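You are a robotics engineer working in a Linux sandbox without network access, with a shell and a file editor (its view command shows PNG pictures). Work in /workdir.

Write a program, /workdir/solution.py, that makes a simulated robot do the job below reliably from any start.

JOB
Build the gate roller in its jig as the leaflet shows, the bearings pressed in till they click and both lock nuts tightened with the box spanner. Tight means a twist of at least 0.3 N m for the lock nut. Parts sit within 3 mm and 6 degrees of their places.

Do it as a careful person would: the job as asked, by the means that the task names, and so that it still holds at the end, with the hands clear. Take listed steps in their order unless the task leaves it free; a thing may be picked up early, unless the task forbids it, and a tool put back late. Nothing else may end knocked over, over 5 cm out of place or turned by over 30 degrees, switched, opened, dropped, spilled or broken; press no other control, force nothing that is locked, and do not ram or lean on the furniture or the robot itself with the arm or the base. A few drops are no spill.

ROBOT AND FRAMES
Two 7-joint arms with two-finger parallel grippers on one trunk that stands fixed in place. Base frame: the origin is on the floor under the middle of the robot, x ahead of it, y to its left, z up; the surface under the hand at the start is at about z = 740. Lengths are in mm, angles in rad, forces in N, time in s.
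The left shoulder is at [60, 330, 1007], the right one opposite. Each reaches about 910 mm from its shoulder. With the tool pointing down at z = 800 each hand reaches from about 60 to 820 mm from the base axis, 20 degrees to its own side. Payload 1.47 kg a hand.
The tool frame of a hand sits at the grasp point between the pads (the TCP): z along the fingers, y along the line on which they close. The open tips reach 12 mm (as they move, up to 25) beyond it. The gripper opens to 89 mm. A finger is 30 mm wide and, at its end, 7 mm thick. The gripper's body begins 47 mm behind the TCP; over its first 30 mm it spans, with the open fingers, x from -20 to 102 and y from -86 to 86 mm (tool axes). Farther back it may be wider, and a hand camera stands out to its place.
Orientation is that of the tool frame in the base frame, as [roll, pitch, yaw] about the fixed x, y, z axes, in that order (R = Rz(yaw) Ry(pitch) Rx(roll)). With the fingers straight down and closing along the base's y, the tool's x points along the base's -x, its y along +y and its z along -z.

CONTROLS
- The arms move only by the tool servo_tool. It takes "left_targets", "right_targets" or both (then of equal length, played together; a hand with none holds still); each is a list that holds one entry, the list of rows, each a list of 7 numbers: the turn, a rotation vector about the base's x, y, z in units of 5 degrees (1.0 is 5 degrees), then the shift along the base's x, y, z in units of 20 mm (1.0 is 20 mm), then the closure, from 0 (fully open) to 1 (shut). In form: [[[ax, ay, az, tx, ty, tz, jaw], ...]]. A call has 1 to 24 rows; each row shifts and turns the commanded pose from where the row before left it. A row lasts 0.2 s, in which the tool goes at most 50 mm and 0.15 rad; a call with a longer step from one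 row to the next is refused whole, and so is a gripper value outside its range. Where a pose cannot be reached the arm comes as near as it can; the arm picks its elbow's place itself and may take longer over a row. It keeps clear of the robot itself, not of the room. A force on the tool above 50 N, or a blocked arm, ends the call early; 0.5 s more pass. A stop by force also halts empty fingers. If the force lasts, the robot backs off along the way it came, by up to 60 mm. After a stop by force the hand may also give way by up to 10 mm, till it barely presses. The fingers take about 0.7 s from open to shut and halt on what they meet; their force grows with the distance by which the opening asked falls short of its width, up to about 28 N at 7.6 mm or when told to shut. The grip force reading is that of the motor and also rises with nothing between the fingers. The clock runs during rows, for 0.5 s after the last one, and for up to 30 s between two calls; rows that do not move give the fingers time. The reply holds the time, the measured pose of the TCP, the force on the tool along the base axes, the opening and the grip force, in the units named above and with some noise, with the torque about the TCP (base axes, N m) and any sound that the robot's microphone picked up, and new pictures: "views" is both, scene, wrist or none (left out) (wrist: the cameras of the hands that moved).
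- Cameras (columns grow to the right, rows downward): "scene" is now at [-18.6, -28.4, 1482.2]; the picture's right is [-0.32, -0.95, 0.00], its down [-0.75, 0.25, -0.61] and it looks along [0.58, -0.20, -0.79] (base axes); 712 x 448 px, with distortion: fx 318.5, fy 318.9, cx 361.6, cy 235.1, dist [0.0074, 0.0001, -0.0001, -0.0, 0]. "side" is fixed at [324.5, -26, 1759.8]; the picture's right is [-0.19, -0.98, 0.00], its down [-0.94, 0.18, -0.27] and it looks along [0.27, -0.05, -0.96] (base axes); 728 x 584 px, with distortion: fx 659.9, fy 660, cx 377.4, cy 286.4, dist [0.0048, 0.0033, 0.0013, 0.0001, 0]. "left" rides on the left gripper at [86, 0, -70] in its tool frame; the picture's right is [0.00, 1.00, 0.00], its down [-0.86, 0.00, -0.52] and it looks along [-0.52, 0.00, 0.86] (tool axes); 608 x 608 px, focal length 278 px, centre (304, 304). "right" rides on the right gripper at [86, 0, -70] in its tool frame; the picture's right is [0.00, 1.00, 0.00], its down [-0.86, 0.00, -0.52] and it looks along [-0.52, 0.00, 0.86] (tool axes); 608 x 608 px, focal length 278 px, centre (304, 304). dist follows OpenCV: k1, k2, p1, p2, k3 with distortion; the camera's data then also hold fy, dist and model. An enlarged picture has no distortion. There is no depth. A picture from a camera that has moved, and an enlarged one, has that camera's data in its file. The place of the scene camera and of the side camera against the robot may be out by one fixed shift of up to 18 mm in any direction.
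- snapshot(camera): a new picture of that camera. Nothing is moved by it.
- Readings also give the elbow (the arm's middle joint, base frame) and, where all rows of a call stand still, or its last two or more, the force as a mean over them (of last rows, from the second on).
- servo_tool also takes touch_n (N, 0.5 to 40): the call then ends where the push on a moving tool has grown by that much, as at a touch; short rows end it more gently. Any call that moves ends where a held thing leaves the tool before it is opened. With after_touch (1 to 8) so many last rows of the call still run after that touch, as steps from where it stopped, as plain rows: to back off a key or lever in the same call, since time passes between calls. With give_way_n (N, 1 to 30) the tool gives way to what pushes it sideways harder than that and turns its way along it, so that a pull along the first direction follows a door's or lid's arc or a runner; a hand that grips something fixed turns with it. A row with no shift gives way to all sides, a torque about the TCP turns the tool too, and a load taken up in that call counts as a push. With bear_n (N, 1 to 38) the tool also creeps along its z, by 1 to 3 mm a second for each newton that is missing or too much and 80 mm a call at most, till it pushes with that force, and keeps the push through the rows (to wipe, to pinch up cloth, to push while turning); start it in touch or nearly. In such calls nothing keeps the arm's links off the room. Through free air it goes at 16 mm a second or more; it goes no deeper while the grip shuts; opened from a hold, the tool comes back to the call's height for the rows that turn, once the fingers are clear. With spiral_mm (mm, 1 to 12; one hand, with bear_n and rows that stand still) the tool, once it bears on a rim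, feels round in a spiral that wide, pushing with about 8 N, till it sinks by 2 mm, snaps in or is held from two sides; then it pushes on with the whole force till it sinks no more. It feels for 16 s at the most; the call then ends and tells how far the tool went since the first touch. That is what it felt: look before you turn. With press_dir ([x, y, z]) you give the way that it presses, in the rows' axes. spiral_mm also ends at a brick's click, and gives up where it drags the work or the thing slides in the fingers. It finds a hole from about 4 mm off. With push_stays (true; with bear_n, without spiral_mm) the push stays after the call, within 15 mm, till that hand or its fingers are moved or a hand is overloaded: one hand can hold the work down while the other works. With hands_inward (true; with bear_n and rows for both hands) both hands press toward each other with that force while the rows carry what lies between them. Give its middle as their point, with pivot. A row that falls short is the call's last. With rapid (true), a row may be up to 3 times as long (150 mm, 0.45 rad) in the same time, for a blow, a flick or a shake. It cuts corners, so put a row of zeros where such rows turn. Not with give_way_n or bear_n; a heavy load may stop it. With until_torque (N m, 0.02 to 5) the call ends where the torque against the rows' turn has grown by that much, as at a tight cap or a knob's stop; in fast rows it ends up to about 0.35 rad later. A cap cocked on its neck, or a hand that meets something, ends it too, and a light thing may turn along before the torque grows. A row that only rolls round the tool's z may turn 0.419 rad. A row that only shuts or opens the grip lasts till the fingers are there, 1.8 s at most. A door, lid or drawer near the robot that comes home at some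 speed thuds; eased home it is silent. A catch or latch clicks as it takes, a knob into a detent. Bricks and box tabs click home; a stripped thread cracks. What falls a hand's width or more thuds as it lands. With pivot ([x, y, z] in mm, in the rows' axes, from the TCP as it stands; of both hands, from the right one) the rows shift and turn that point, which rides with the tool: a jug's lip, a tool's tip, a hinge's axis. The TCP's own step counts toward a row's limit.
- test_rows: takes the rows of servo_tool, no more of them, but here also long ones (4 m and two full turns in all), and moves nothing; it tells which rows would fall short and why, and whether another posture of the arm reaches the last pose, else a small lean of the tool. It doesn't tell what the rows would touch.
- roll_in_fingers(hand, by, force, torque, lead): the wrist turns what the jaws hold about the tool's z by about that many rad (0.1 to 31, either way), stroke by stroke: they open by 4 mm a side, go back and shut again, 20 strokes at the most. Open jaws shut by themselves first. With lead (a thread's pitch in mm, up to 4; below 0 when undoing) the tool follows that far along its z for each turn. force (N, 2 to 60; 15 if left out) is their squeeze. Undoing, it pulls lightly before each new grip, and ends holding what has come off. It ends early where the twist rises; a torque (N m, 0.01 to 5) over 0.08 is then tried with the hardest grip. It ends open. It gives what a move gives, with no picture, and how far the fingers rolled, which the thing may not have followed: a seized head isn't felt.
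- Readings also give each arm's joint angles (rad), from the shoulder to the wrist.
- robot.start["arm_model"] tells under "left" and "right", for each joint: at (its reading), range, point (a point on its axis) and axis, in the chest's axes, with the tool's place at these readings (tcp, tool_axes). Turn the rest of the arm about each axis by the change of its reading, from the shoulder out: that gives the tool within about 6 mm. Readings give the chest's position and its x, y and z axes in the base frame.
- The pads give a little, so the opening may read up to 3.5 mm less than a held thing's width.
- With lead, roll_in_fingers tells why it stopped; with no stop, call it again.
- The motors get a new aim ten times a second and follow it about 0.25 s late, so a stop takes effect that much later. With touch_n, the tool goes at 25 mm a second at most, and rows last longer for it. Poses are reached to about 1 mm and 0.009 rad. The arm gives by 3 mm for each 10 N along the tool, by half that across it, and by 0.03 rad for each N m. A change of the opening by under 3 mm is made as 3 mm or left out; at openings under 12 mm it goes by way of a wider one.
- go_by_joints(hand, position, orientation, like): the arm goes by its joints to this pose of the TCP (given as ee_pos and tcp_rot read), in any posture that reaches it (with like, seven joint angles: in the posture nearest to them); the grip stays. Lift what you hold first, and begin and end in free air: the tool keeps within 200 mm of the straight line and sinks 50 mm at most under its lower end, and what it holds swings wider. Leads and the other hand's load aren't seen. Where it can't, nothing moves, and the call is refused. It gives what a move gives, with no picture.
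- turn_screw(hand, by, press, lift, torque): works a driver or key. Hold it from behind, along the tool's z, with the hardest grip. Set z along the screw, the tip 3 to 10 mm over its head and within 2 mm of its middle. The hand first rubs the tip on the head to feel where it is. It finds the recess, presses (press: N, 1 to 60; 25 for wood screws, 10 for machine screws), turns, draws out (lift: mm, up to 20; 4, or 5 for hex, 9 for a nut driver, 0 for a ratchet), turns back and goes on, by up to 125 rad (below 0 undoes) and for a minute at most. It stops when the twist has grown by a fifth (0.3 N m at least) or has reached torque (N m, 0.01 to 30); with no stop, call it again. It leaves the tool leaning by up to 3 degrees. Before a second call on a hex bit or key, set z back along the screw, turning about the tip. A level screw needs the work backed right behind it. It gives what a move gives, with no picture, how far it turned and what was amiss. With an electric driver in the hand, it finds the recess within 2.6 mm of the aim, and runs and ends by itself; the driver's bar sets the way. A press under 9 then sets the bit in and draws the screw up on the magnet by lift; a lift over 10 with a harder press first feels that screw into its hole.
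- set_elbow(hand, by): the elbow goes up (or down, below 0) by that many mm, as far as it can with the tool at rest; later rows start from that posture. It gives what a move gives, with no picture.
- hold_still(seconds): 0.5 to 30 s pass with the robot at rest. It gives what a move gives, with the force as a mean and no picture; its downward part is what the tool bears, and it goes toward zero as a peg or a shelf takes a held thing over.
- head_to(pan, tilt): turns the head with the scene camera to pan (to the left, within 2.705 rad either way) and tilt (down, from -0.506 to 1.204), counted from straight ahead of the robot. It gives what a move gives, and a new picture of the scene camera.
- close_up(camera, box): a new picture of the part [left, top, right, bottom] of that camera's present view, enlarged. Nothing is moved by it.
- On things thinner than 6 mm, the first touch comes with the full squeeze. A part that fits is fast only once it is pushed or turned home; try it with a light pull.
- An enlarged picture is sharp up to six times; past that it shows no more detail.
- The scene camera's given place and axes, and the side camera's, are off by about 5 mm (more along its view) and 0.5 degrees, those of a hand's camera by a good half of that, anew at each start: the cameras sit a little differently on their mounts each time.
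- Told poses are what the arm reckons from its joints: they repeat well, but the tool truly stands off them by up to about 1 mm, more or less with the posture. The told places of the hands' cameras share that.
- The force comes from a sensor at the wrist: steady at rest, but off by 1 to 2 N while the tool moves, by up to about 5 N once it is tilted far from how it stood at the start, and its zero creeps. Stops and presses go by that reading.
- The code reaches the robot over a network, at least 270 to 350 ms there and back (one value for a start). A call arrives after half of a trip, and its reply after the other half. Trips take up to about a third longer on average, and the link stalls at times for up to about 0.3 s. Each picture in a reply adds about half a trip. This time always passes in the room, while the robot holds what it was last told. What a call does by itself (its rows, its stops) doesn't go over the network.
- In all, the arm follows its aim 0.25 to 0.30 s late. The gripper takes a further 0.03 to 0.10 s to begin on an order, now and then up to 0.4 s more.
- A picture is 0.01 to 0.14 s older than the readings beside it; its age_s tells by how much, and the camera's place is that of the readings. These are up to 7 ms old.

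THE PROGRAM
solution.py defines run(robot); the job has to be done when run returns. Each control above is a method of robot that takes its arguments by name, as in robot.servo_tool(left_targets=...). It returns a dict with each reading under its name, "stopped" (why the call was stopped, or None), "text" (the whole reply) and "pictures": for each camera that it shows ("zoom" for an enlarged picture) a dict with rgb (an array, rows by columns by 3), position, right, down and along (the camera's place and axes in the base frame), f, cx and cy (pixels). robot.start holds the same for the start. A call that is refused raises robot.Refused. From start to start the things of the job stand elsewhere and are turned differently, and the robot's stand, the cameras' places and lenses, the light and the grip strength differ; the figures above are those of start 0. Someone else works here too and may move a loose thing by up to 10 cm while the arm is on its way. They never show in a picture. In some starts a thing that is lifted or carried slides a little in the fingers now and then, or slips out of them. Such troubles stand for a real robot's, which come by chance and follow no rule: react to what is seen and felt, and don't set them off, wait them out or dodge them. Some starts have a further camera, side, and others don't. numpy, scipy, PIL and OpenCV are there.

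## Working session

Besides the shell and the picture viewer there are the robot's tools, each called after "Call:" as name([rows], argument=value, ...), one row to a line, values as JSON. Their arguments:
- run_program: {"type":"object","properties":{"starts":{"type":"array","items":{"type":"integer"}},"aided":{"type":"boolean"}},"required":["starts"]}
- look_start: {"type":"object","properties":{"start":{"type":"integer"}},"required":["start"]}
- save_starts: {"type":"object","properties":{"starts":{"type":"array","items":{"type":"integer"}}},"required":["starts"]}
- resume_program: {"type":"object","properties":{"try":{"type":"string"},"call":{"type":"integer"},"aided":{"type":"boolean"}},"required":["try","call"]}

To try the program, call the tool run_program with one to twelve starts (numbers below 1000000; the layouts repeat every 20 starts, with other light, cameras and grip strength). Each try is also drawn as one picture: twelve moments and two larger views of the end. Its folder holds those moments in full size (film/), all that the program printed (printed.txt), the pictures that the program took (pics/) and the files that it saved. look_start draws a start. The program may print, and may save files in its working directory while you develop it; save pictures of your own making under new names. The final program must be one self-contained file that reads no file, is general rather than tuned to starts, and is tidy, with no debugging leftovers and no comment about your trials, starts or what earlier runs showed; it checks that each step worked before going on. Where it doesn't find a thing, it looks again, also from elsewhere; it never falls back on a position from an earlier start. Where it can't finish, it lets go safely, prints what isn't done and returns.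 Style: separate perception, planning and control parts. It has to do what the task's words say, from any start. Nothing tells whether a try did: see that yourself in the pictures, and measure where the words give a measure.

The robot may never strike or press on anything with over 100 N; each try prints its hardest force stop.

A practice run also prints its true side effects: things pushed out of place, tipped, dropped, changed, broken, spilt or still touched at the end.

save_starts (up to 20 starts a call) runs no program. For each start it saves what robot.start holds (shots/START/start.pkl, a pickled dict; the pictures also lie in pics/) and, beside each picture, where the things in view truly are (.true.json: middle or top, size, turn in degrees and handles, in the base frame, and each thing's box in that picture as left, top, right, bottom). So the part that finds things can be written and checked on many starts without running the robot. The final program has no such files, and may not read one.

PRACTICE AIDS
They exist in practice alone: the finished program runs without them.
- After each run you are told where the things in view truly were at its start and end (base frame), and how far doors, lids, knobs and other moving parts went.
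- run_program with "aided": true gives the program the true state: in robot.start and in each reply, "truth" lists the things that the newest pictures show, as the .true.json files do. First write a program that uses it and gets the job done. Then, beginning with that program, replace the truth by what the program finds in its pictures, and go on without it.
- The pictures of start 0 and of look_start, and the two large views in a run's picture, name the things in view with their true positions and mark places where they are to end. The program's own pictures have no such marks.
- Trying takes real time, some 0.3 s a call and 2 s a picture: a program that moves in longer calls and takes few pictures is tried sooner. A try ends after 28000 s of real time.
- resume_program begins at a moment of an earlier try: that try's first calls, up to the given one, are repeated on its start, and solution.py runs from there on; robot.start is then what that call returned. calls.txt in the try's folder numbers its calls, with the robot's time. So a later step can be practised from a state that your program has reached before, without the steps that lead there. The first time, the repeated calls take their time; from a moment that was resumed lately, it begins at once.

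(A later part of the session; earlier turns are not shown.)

```bash
cd /workdir; for s in 107 9 206 205; do echo == $s; grep "====" runs/020_start$s/log.txt | sed 's/.*==== //' | cut -c1-50 | tr '\n' ';'; echo; done; grep -m3 "out of reach" runs/020_start9/log.txt | cut -c1-260;  grep -m2 "out of reach" runs/020_start107/log.txt | cut -c1-260; grep " l " runs/020_start107/joints.txt | head -34 | cut -c1-130 | awk '{k=$4 $5; if(k!=p)print; p=k}'
```

```text
== 107
TRIAL lock nut;RIGHTING;OK <lock nut [487.64 -59.1  749.66] y6.0 t0.6 s0.8;TRIAL stem block;RIGHTING;OK <stem block [450.86 114.25 768.13] y-180.0 t0.1;TRIAL brass spacer;FAILED the right arm does not reach [ 534. -208.  ;TRIAL box spanner;RIGHTING;FAILED it did not work in several attempts;TRIAL grooved wheel;RIGHTING;OK <grooved wheel [685.56 -51.36 758.14] y0.0 t0.0;TRIAL lock nut;FAILED something is in the way at the lock nut;TRIAL ball bearing;RIGHTING;OK <ball bearing [ 774.27 -425.29  748.82] y0.0 t0;
== 9
TRIAL box spanner;RIGHTING;FAILED it did not work in several attempts;TRIAL lock nut;FAILED the right arm does not reach [ 650. -308.  ;TRIAL stem block;RIGHTING;FAILED it did not work in several attempts;TRIAL brass spacer;FAILED the left arm does not reach [466.  41. 800.;TRIAL grooved wheel;FAILED the left arm does not reach [678.  86. 852.;TRIAL ball bearing;FAILED something is in the way at the ball bearing;TRIAL lock nut;RIGHTING;OK <lock nut [415.82  85.98 749.93] y42.2 t0.4 s0.;
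== 206
TRIAL ball bearing;FAILED the left hand has met something;TRIAL stem block;RIGHTING;OK <stem block [480.22 263.69 768.46] y-124.9 t0.1;TRIAL brass spacer;FAILED the left arm does not reach [718. 136. 844.;TRIAL box spanner;FAILED the left arm does not reach [553. 490. 893.;TRIAL lock nut;RIGHTING;OK <lock nut [ 546.74 -149.64  749.76] y46.2 t1.5 ;TRIAL lock nut;FAILED the right arm does not reach [ 548. -150.  ;TRIAL grooved wheel;FAILED the left arm does not reach [638. 127. 852.;
== 205
TRIAL ball bearing;RIGHTING;OK <ball bearing [ 592.95 -131.4   749.11] y0.0 t0;TRIAL brass spacer;FAILED the right arm does not reach [692. -54. 844;TRIAL lock nut;FAILED the right arm does not reach [ 649. -205.  ;TRIAL stem block;RIGHTING;OK <stem block [400.61 -66.9  767.09] y-27.5 t0.0 ;TRIAL box spanner;FAILED the left arm does not reach [553. 490. 893.;TRIAL grooved wheel;FAILED the left arm does not reach [413.  52. 798.;TRIAL lock nut;FAILED the right arm does not reach [ 649. -205.  ;
[c92 v30]   > servo_tool {} None {'right hand out of reach, approached as far as the arm can': 'row 3 (row 3: joint 5 at its end (1 is at the shoulder); short by 24.0 mm and 0.017 rad)'} <[ 408.  -137.3  847.6] y29.3 t68.2> [ 0.8 -0.3 -0.3] [-0.09  0.21  0.1 ]
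[c93 v30]   > servo_tool {} None {'right hand out of reach, approached as far as the arm can': 'row 1 (row 1: joint 5, 7 at its end (1 is at the shoulder); short by 13.0 mm and 0.017 rad)'} <[ 408.8 -138.3  836.5] y28.7 t68.4> [ 0.5  0.  -0.6] [-0.08  0.14  0.
[c94 v30]   > servo_tool {} None {'right hand out of reach, approached as far as the arm can': 'row 1 (row 1: joint 5, 7 at its end (1 is at the shoulder); short by 11.0 mm and 0.035 rad)'} <[ 408.7 -139.5  832.8] y28.6 t68.3> [ 0.5 -0.1 -0.5] [-0.08  0.17  0.
[c102 v32]   > servo_tool {} None {'right hand out of reach, approached as far as the arm can': 'row 5 (row 5: joint 6 at its end (1 is at the shoulder); short by 7.0 mm and 0.035 rad)'} <[ 527.4 -209.6  814. ] y15.3 t21.4> [ 0.3 -0.4 -0.1] [ 0.03  0.03 -0.04]
[c103 v32]   > servo_tool {} None {'right hand out of reach, approached as far as the arm can': 'row 1 (row 1: joint 6, 7 at its end (1 is at the shoulder); short by 8.0 mm and 0.017 rad)'} <[ 529.3 -208.6  807.1] y14.8 t21.5> [ 0.4 -0.4  0.3] [ 0.06  0.04 -0.
2 l go_by [-0.04 -0.33 -0.17  2.27 -0.06  1.19 -0.18] <[ 429.6  420.4 1000.4] y0.1 t0.1> [  13.9  337.  1300.9]
3 l servo [-0.03 -0.14 -0.18  2.25 -0.03  1.04 -0.19] <[470.8 420.  949.8] y-0.1 t0.1> [  69.1  340.  1304. ]
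5 l servo [-0.02  0.29 -0.11  1.89  0.18  0.52 -0.25] <[690.1 400.  949.4] y0.0 t25.7> [ 195.1  338.  1271.9]
7 l servo [ 0.48  0.41 -0.13  1.7  -0.2   0.62  0.51] <[689.9 109.6 950.6] y-0.2 t25.8> [ 210.  259. 1255.]
9 l servo [ 0.27  0.29 -0.09  1.78  0.03  1.07  0.17] <[599.4 230.3 930.2] y0.3 t0.3> [ 190.9  299.  1273.2]
11 l servo [ 0.24  0.1   0.21  2.04 -0.03  1.01 -1.84] <[500.9 120.7 930.4] y-132.1 t0.3> [ 135.  300. 1294.]
13 l servo [ 0.33  0.09  0.12  2.04 -0.01  1.01  0.25] <[499.1 120.6 930.1] y-11.6 t0.1> [ 132.9  298.9 1294. ]
15 l servo [ 0.4   0.1   0.05  2.04 -0.01  1.01  2.25] <[500.5 121.  930.1] y103.4 t0.1> [ 133.   297.  1294.1]
17 l servo [ 0.27 -0.36 -0.45  2.26 -0.16  1.21 -0.1 ] <[ 430.3  420.7 1001. ] y-0.2 t0.1> [  10.   366.9 1298.1]
52 l servo [ 0.63 -0.06 -0.02  2.44 -0.01  0.77  0.01] <[387.9  98.8 861.4] y-35.2 t0.3> [  88.2  311.2 1303. ]
55 l servo [ 0.74  0.45  0.01  1.9  -0.31  1.1  -0.62] <[449.9  47.5 812. ] y-88.8 t22.6> [ 189.  212. 1248.]
62 l servo [ 0.45  0.32 -0.06  2.7   2.66  1.1  -3.06] <[442.8  87.3 778.6] y-48.2 t68.8> [ 189.1  272.  1268.9]
63 l servo [ 0.48  0.38 -0.1   2.69  2.67  1.16 -3.07] <[442.2  89.8 763.1] y-48.1 t68.9> [ 202.8  261.9 1259. ]
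65 l servo [ 0.49  0.17 -0.1   2.73  2.63  0.99 -3.  ] <[441.9  88.9 812.9] y-47.2 t68.5> [ 150.8  286.9 1287.1]
66 l servo [ 1.87 -0.73 -1.51  1.77  2.41 -1.46 -2.67] <[ 430.8  420.5 1000.6] y0.0 t0.1> [ 166.1  498.  1228.1]
67 l servo [ 2.72 -0.78 -1.79  1.98  2.28 -1.14 -2.34] <[400.  138.3 861.3] y-29.3 t0.1> [ 277.   369.9 1206. ]
69 l servo [ 2.95 -0.73 -1.72  1.83  2.38 -1.29 -2.21] <[355.4  59.6 929.7] y-29.6 t0.4> [ 267.9  317.2 1220.3]
71 l servo [ 2.26 -0.64 -1.31  2.24  2.47 -1.18 -2.36] <[321.3 182.1 929.8] y-29.7 t0.3> [ 203.9  425.  1250.2]
73 l servo [ 2.47 -0.82 -1.64  1.84  2.29 -1.34 -2.59] <[444.8 216.7 929.3] y-29.2 t0.1> [ 262.1  424.  1204.1]
75 l servo [ 2.96 -0.94 -1.79  1.48  2.23 -1.45 -2.48] <[468.3  99.4 929. ] y-29.7 t0.1> [ 309.   325.  1169.9]
77 l servo [ 2.81 -0.85 -1.77  1.94  2.22 -1.19 -2.31] <[396.2 109.6 861.6] y-32.9 t0.1> [ 292.   355.  1191.9]
79 l servo [ 2.97 -0.81 -1.75  1.85  2.29 -1.26 -2.23] <[365.   57.3 899.1] y-32.9 t0.1> [ 283.9  316.1 1203.1]
81 l servo [ 2.5  -0.7  -1.5   2.19  2.37 -1.15 -2.31] <[336.1 152.  897.8] y-32.9 t0.1> [ 240.   399.1 1233. ]
83 l servo [ 2.63 -0.86 -1.7   1.86  2.24 -1.29 -2.5 ] <[434.7 166.7 898.4] y-32.4 t0.1> [ 283.1  395.2 1193.2]
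86 l servo [ 1.59  0.6  -1.07  2.67  2.72  1.18 -2.54] <[467.4  85.  793.7] y-45.3 t66.3> [ 103.   142.9 1233.9]
88 l servo [ 1.5   0.71 -0.95  2.65  2.79  1.26 -2.54] <[466.9  84.9 765. ] y-45.3 t66.2> [ 116.9  120.2 1209.9]
```

```bash
cd /workdir && ls && wc -l src/*.py dev/*.py
```

```text
__pycache__
build.sh
dev
ed.py
last.sh
mont.py
pics
runs
shots
solution.py
src
src_v17
src_v18
start0
truth.py
v
   216 src/a_geometry.py
   181 src/a_parts.py
   254 src/b_view.py
   189 src/c_find.py
   111 src/c_stray.py
   374 src/d_plan.py
   141 src/e_control.py
   157 src/f_cell.py
   145 src/g_hands.py
   252 src/h_job.py
    47 dev/cal0.py
    63 dev/d1.py
    33 dev/d2.py
    41 dev/e1.py
    38 dev/e2.py
    39 dev/e3.py
    17 dev/e4.py
    18 dev/e5.py
    21 dev/e6.py
    16 dev/e7.py
    19 dev/fits.py
    42 dev/ld.py
    56 dev/log.py
    25 dev/m0.py
    19 dev/m1.py
     7 dev/m2.py
     8 dev/m3.py
    34 dev/m4.py
     8 dev/m5.py
    23 dev/m6.py
    16 dev/m7.py
    14 dev/m8.py
    20 dev/o0.py
    14 dev/o1.py
     9 dev/o2.py
    11 dev/o3.py
    11 dev/o4.py
    32 dev/p1.py
    18 dev/p2.py
     6 dev/r1.py
     5 dev/r2.py
    16 dev/rg.py
    13 dev/t1.py
    18 dev/t2.py
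    16 dev/t3.py
    14 dev/t4.py
    36 dev/x0.py
  2863 total
```

```bash
cd /workdir && cat src/a_geometry.py src/a_parts.py
```

```text
"""Builds the gate roller in its jig, as the leaflet shows.

The file has five parts: measures, perception (hand cameras only), planning
(reach, clearance, choice of grip), control (the arms) and the job itself.
Lengths are in mm, angles in rad, forces in N.
"""
import functools
import itertools

import cv2
import numpy as np
from scipy.optimize import least_squares
from scipy.spatial.transform import Rotation

# =============================================================================
# Measures
# =============================================================================

UP = np.array([0.0, 0.0, 1.0])


def turn(vector):
    """Rotation matrix of a rotation vector."""
    return Rotation.from_rotvec(vector).as_matrix()


def turn_between(start, end):
    """Rotation vector, in base axes, that takes one rotation matrix to another."""
    return Rotation.from_matrix(end @ start.T).as_rotvec()


def wrap(angle, period=2 * np.pi):
    return (angle + period / 2) % period - period / 2


def flat_distance(a, b):
    return float(np.hypot(a[0] - b[0], a[1] - b[1]))


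class Pose:
    """A frame: its origin p and its axes, the columns of R."""

    def __init__(self, p=(0, 0, 0), R=None):
        self.p = np.array(p, float)
        self.R = np.eye(3) if R is None else np.array(R, float)

    @staticmethod
    def level(p, yaw=0.0):
        return Pose(p, turn(UP * yaw))

    def __mul__(self, other):
        return Pose(self.p + self.R @ other.p, self.R @ other.R)

    def __call__(self, points):
        return np.asarray(points, float) @ self.R.T + self.p

    def inverse(self):
        return Pose(-self.R.T @ self.p, self.R.T)

    def shifted(self, shift):
        return Pose(self.p + shift, self.R)

    def raised(self, height):
        return self.shifted(UP * height)

    def is_near(self, other, distance, angle):
        return np.linalg.norm(self.p - other.p) <= distance and np.linalg.norm(turn_between(self.R, other.R)) <= angle

    @property
    def yaw(self):
        return float(np.arctan2(self.R[1, 0], self.R[0, 0]))

    @property
    def tilt(self):
        """Angle of the z axis to the vertical, up or down."""
        return float(np.arccos(min(1.0, abs(self.R[2, 2]))))


def tool_axes(yaw, lean=0.0):
    """Fingers down, the camera's side toward yaw, the tips leaning toward the camera's side."""
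    return turn([0, 0, yaw]) @ turn([0, -lean, 0]) @ turn([np.pi, 0, 0])


BENCH_Z = 740.0
SIGNS = {"left": 1, "right": -1}
SHOULDERS = {side: np.array([60.0, sign * 330.0, 1007.0]) for side, sign in SIGNS.items()}
FULL_OPENING = 88.8
FINGER_HALF_WIDTH = 15.0
HAND_CAMERA = Pose([86.2, 0.0, -70.5], turn([0, -0.5433, 0]) @ turn([0, 0, np.pi / 2]))
HAND_FOCAL, HAND_SIZE = 278.4, 608
CAMERA_AND_WRIST = np.array([[[38, -22, -95], [104, 22, -47]], [[-55, -55, -300], [55, 55, -150]]], float)


def tip_reach(opening):
    """How far the finger tips stand out beyond the TCP at this opening."""
    return float(np.interp(opening, [0, 13, 22, 30, 40, 56, 71, 89], [24.3, 24.9, 24.9, 24.5, 23.8, 21.7, 18.3, 12.3]))


def gripper_boxes(opening):
    """The fingers, their links and the gripper's body as (low, high) corners in the tool frame."""
    inner, tip = opening / 2, tip_reach(opening)
    boxes = [([-38, -60, -150], [38, 60, -52])]
    for side in (-1, 1):
        for half, thick, start, end in ((15, 7, 0, 46), (9, 14, 8, 46), (15, 18, 37, 52), (15, 32, 47, 62), (15, 46, 57, 80)):
            ys = sorted((side * inner, side * (inner + thick)))
            boxes.append(([-half, ys[0], tip - end], [half, ys[1], tip - start]))
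    return np.array(boxes, float)


def behind_gripper(tool, eye, opening, points):
    """Which of some points the gripper hides from an eye."""
    to_tool = tool.inverse()
    spans = (to_tool(points) - to_tool(eye))[:, None, None] + 1e-9
    shares = (gripper_boxes(opening) - to_tool(eye)) / spans
    enter, leave = shares.min(axis=2).max(axis=2), shares.max(axis=2).min(axis=2)
    return np.any((enter < leave) & (enter < 1.0) & (leave > 0.0), axis=1)


class Edges:
    """Points on a part's edges, in its own frame, each with a tangent and a group name.

    An edge shows where just one of its two faces looks toward the camera. With
    one face given it is a plain edge of that face, with two a piece of outline.
    """

    def __init__(self, points, tangents, face=UP, other_face=0.0, group=""):
        self.points = np.array(points, float)
        self.tangents, self.face, self.other_face = (np.broadcast_to(each, self.points.shape)
                                                     for each in (tangents, face, other_face))
        self.groups = np.broadcast_to(group, len(self.points))

    def _columns(self):
        return self.points, self.tangents, self.face, self.other_face, self.groups

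    def __add__(self, other):
        return Edges(*(np.concatenate(pair) for pair in zip(self._columns(), other._columns())))

    def where(self, chosen):
        return Edges(*(column[chosen] for column in self._columns()))

    def only(self, *groups):
        return self.where(np.isin(self.groups, groups))

    def without_slopes(self):
        """Less the edges of sloping faces, which hold only for a view from above."""
        return self.where(~self.face[:, :2].any(axis=1) | self.other_face.any(axis=1))

    def posed(self, pose):
        return Edges(pose(self.points), *(each @ pose.R.T for each in self._columns()[1:4]), self.groups)

    def shown_to(self, eye):
        sight = (eye - self.points) / np.linalg.norm(eye - self.points, axis=1, keepdims=True)
        facing, other_facing = np.einsum("ij,ij->i", self.face, sight), np.einsum("ij,ij->i", self.other_face, sight)
        return np.where(other_facing == 0, facing > 0.15, facing * other_facing < 0)

    @staticmethod
    def circle(radius, centre=(0, 0, 0), count=48, slope=0.0, group=""):
        """A level circle; slope tilts the face beside it outward (above 0) or inward."""
        angles = (np.arange(count) + 0.5) * 2 * np.pi / count
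        outward = np.column_stack([np.cos(angles), np.sin(angles), np.zeros(count)])
        return Edges(centre + radius * outward, np.cross(UP, outward), UP + slope * outward, group=group)

    @staticmethod
    def polygon(corners, z=0.0, spacing=3.0, outline_of=None, group=""):
        """A level polygon, counter-clockwise; outline_of is the normal of the face whose outline it is."""
        corners = np.column_stack([corners, np.full(len(corners), z)])
        points, tangents = [], []
        for start, end in zip(corners, np.roll(corners, -1, axis=0)):
            length = np.linalg.norm(end - start)
            count = max(2, int(length / spacing))
            points.append(start + np.outer((np.arange(count) + 0.5) / count, end - start))
            tangents.append(np.tile((end - start) / length, (count, 1)))
        points, tangents = np.vstack(points), np.vstack(tangents)
        if outline_of is None:
            return Edges(points, tangents, group=group)
        return Edges(points, tangents, outline_of, np.cross(tangents, UP), group)

    @staticmethod
    def lathe(profile, spacing, group=""):
        """The outline of a shape that is round about z; the profile holds radius and z from the top down."""
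        def spokes(count, first=0.0):
            angles = (np.arange(count) + first) * 2 * np.pi / count
            return np.column_stack([np.cos(angles), np.sin(angles), np.zeros(count)])

        def normals(step, outward):
            return step[0] * UP - step[1] * outward

        steps, edges = np.diff(profile, axis=0), []
        for (radius, z), above, below in zip(profile[1:], steps, steps[1:]):
            outward = spokes(int(10 * radius / spacing))
            edges.append(Edges(radius * outward + z * UP, np.cross(UP, outward), normals(above, outward), normals(below, outward), group))
        for start, step in zip(profile, steps):
            count = int(abs(step[1]) / spacing)
            edges += [Edges(radius * spokes(40) + z * UP, step[0] * spokes(40) + step[1] * UP,
                            normals(step, spokes(40, -0.5)), normals(step, spokes(40, 0.5)), group)
                      for radius, z in (start + step * (i + 0.5) / count for i in range(count))]
        return joined(edges)

    @staticmethod
    def walls(corners, top, bottom, spacing):
        """The edges of the side faces of an upright prism."""
        edges = []
        for start, end in zip(corners, np.roll(corners, -1, axis=0)):
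            frame = Pose.level([*start, 0], np.arctan2(*(end - start)[::-1])) * Pose(R=turn([np.pi / 2, 0, 0]))
            edges.append(Edges.polygon(rectangle(0, np.linalg.norm(end - start), bottom, top), 0, spacing).posed(frame))
        return joined(edges)


def joined(edges):
    first, *others = edges
    return sum(others, first)


def rectangle(x0, x1, y0, y1):
    return np.array([[x0, y0], [x1, y0], [x1, y1], [x0, y1]], float)


def box_points(low, high, spacing):
    """Points on the faces of a box."""
    axes = [np.linspace(a, b, int(np.ceil((b - a) / spacing)) + 1) for a, b in zip(low, high)]
    points = np.stack(np.meshgrid(*axes), axis=-1).reshape(-1, 3)
    return points[np.any((points == low) | (points == high), axis=1)]


class Solid:
    """An upright box or cylinder in a thing's frame, reaching down from its top."""

    def __init__(self, centre, half, top, depth, radius=0.0):
        self.centre = np.array([*centre, top - depth / 2], float)
        self.half, self.radius = np.array([*half, depth / 2], float), radius

    @staticmethod
    def post(centre, radius, top, depth):
        return Solid(centre, (0, 0), top, depth, radius)

    def surface(self):
        half = self.half + [self.radius, self.radius, 0]
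        points = box_points(-half, half, 7.0)
        if self.radius:
            points[:, :2] /= np.maximum(1, np.linalg.norm(points[:, :2], axis=1, keepdims=True) / self.radius)
        return self.centre + points

    def distance(self, points):
        beyond = np.abs(points - self.centre) - self.half
        flat = (np.linalg.norm(np.maximum(beyond[..., :2], 0), axis=-1)
                + np.minimum(beyond[..., :2].max(axis=-1), 0) - self.radius)
        return (np.hypot(np.maximum(flat, 0), np.maximum(beyond[..., 2], 0))
                + np.minimum(np.maximum(flat, beyond[..., 2]), 0))


def turned_over(height):
    return Pose(-UP * height, turn([0, np.pi, 0]))


class Kind:
    """A kind of thing. Its frame sits in the middle of its top face, z up.

    height: of that face over the thing's foot; period: the turn after which it looks the same;
    colours: the cues that find it, its top's first; marks, blanks: patches (x, y, half x, half y,
    inner radius, outer radius) where the top's cue is present and absent; edges: those of its top;
    sides, underside: its other edges, the latter as they lie once the thing is turned over.
    """

    def __init__(self, name, height, period, colours, marks, blanks, edges, solids, sides=None, underside=None):
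        self.name, self.height, self.period, self.colours = name, height, period, colours.split()
        self.marks, self.blanks, self.edges, self.solids = marks, blanks, edges, solids
        self.radius = max(np.linalg.norm(np.abs(s.centre[:2]) + s.half[:2]) + s.radius for s in solids)
        self.size = max(self.radius, height)
        self.turned_over, self.is_reversible = turned_over(height), underside is None
        if sides is not None:
            self.all_edges = edges.without_slopes() + sides + (underside or edges).without_slopes().posed(self.turned_over)
            self.middle = (self.all_edges.points.min(axis=0) + self.all_edges.points.max(axis=0)) / 2
            self.whole_turn = 2 * np.pi if period == np.pi else period
            self.extent = np.linalg.norm(self.all_edges.points - self.middle, axis=1).max()


class Thing:
    """A kind of thing at a pose; score tells how sure the cameras are of it."""

    def __init__(self, kind, pose, score=1.0):
        self.kind, self.pose, self.score = kind, pose, score

    @property
    def is_upright(self):
        return self.pose.R[2, 2] > np.cos(0.5)

    def distance(self, points):
        local = self.pose.inverse()(points)
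        return np.min([solid.distance(local) for solid in self.kind.solids], axis=0)


def band(inner, outer, x=0.0, y=0.0):
    return x, y, 0, 0, inner, outer


def slab(half_x, half_y, x=0.0, y=0.0, inner=-1.0, outer=0.1):
    return x, y, half_x, half_y, inner, outer


def ring_edges(outer, bore, chamfer):
    """The top of a ring whose rim and bore are both chamfered."""
    return (Edges.circle(outer - chamfer, count=72) + Edges.circle(outer, (0, 0, -chamfer), 36, slope=1.5)
            + Edges.circle(bore + chamfer) + Edges.circle(bore, (0, 0, -chamfer), 24, slope=-1.5))


def ring_sides(outer, height, chamfer, groove=0.0):
    """The outline of a ring, which may have a V-groove of some depth round its middle."""
    lip, spacing = groove - height / 2, min(outer / 11, 1.5)
    half = Edges.lathe([(0, 0), (outer - chamfer, 0), (outer, -chamfer), (outer, lip)], spacing)
    if groove:
        half += Edges.lathe([(outer, lip), (outer - groove, -height / 2)], 0.7) + Edges.circle(outer, (0, 0, lip), 90, slope=50)
    return half + half.posed(turned_over(height))


def board(name, half, screws, period, solids, edges=()):
    """A wooden board that four screws hold to the bench."""
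    places = rectangle(-screws[0], screws[0], -screws[1], screws[1])
    outline = Edges.polygon(rectangle(-half[0], half[0], -half[1], half[1]), -0.4, 10, group="outline")
    return Kind(name, 12.0, period, "steel", [band(-1, 3.5, *place) for place in places],
                [band(5.5, 8, *place) for place in places],
                joined([outline, *(Edges.circle(3.75, (*place, 0.2), 20, group="screws") for place in places), *edges]),
                [Solid((0, 0), half, 0, 12), *solids])


def plate_outline():
    """The plates' outline against what lies behind them."""
    corners = rectangle(-74.9, 74.9, -28.9, 28.9)
    return Edges.polygon(corners, -0.4, 4, UP, "outline") + Edges.polygon(corners, -4.6, 4, -UP, "outline")


def stud_edges(places, height, flat, radius, group):
    return joined([Edges.circle(flat, (*place, height), 32, group=group)
                   + Edges.circle(radius, (*place, height - 1.7), 32, slope=1.5, group=group) for place in places])


def stud_sides(places, height, radius):
    return joined([Edges.lathe([(radius, height), (radius, 0)], 2.0).posed(Pose((*place, 0))) for place in places])


def socket_arc(radius, z):
    """The parts of a circle on the spanner's socket that show past the ends of its handle."""
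    circle = Edges.circle(radius, (0, 0, z), 140, slope=50, group="socket")
    return circle.where(np.abs(circle.points[:, 0]) > 0.65 * radius)


AXLES = np.array([[-45.0, 14.0], [45.0, 14.0]])
PINS = np.array([[0.0, 10.0], [0.0, -16.0]])
AXLE_HEIGHT, PIN_HEIGHT, PEG_HEIGHT = 44.0, 22.0, 12.0
JIG_FLOOR = 14.0
THREAD_PITCH = 1.5
NUT_CORNERS = 9.8 * np.array([[np.cos(a), np.sin(a)] for a in np.arange(6) * np.pi / 3])
PLATE_SIDES = Edges.walls(rectangle(-75, 75, -29, 29), 0, -5, 12.0)

SPACER = Kind("brass spacer", 9.0, 0.0, "brass", [band(6.5, 10)], [band(-1, 3.5), band(14, 17)],
              ring_edges(11, 5.35, 0.8), [Solid.post((0, 0), 11, 0, 9)], ring_sides(11, 9, 0.8))
BEARING = Kind("ball bearing", 9.0, 0.0, "red steel", [band(8.5, 12)], [band(-1, 6), band(14.5, 17)],
               ring_edges(15, 5.25, 0.7) + Edges.circle(12.4, count=72) + Edges.circle(8.0, count=60),
               [Solid.post((0, 0), 15, 0, 9)], ring_sides(15, 9, 0.7))
WHEEL = Kind("grooved wheel", 18.0, 0.0, "steel", [band(17.5, 26)], [band(-1, 8), band(32, 37)],
             ring_edges(28, 15.2, 1.0), [Solid.post((0, 0), 28, 0, 18)], ring_sides(28, 18, 1.0, 6.0), ring_edges(28, 12, 1.0))
NUT = Kind("lock nut", 9.7, np.pi / 3, "blue steel", [band(5.3, 7.4)], [band(-1, 2.5), band(10.5, 13)],
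           Edges.circle(7.2, group="collar") + Edges.circle(5.3, group="collar")
           + Edges.circle(7.7, (0, 0, -1.7), slope=3.4, group="collar")
           + Edges.polygon(NUT_CORNERS, -1.7, 1.0, group="flats"), [Solid.post((0, 0), 9.8, 0, 9.7)],
          Edges.walls(NUT_CORNERS, -1.7, -9.7, 1.0), Edges.polygon(NUT_CORNERS, 0, 0.6) + Edges.circle(5.0))
BLOCK = Kind("stem block", 27.2, np.pi, "steel", [slab(10, 6), slab(2, 23, 8.5), slab(2, 23, -8.5)],
             [slab(12, 25, inner=4, outer=9)],
             joined([Edges.polygon(rectangle(-11.7, 11.7, -24.7, 24.7), -0.2, 2, group="outline"),
                     *(Edges.circle(5.3, (0, y, 0), group="holes")
                       + Edges.circle(4.25, (0, y, -1), slope=-1.5, group="holes") for y in (-13, 13))]),
             [Solid((0, 0), (12, 25), 0, 27.2), Solid((0, -40), (6, 15.5), -7.6, 12)],
             Edges.walls(rectangle(-12, 12, -25, 25), 0, -27.2, 3.0)
             + Edges.lathe([(0, 55.5), (5.7, 55.5), (5.7, 25)], 2.0).posed(Pose((0, 0, -13.6), turn([np.pi / 2, 0, 0]))))
COVER = Kind("cover plate", 5.0, np.pi, "green", [slab(70, 25)], [slab(75, 29, inner=5, outer=14)],
             joined([plate_outline(), *(Edges.circle(5.5, (*place, 0), group="holes") for place in AXLES)]),
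             [Solid((0, 0), (75, 29), 0, 5)], PLATE_SIDES)
PLATE = Kind("axle plate", 11.0, np.pi, "green", COVER.marks, COVER.blanks,
             plate_outline() + stud_edges(AXLES, AXLE_HEIGHT, 4, 5, "axles") + stud_edges(PINS, PIN_HEIGHT, 2.5, 4, "pins"),
             [Solid((0, 0), (75, 29), 0, 11), *(Solid.post(place, 5, AXLE_HEIGHT, 44) for place in AXLES),
              *(Solid.post(place, 4, PIN_HEIGHT, 22) for place in PINS)],
             joined([stud_sides(AXLES, AXLE_HEIGHT, 5), stud_sides(PINS, PIN_HEIGHT, 4)]), stud_edges(AXLES, 0, 8, 9, "heads"))
SPANNER = Kind("box spanner", 103.0, np.pi, "red", [slab(39, 7)], [slab(42, 9, inner=5, outer=11)],
               Edges.lathe([(0, 42), (7, 42), (9, 40), (9, -40), (7, -42), (0, -42)], 2.0, "handle").posed(Pose(R=turn([0, np.pi / 2, 0])))
               + socket_arc(12, -103) + socket_arc(12, -77),
               [Solid((0, 0), (42, 9), 9, 18), Solid.post((0, 0), 6, 0, 103), Solid.post((0, 0), 13, -70, 33)],
               Edges.lathe([(5.5, -9), (5.5, -71), (12, -77), (12, -103), (0, -103)], 2.0), Edges.circle(12, count=24))
SPANNER_STAND = board("spanner stand", (25, 27), (17, 20), np.pi, [Solid.post((0, 0), 7.3, PEG_HEIGHT, PEG_HEIGHT)])
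JIG = board("jig", (111.5, 49.5), (104, 42), np.pi, [Solid((0, 0), (90, 39), JIG_FLOOR + 4, 18)],
            [Edges.circle(10.3, (*place, JIG_FLOOR), group="holes") for place in AXLES])
RACK = board("plate rack", (84.5, 81.5), (77, 74), np.pi, [Solid((x, 0), (5, 72), 12, 12) for x in (-26.5, 26.5)],
             [Edges.polygon(rectangle(x - 5, x + 5, -68, 68), 12, 5) for x in (-26.5, 26.5)])
NUT_STAND = board("nut stand", (55, 22), (47, 14), np.pi,
                  [Solid.post((x, 0), radius, top, top) for x in (-25, 25) for radius, top in ((7, 8), (3.5, 11))])
LEAFLET = Kind("leaflet", 1.0, 2 * np.pi, "paper", [slab(210, 12, y=13)],
               [slab(210, 5, y=-7), slab(14, 12, 234, 8), slab(14, 12, -234, 8)], None,
               [Solid((0, 100 + 0.3 * z), (213, 100 - 0.3 * z), z + 10, z + 10) for z in range(0, 270, 15)])
```

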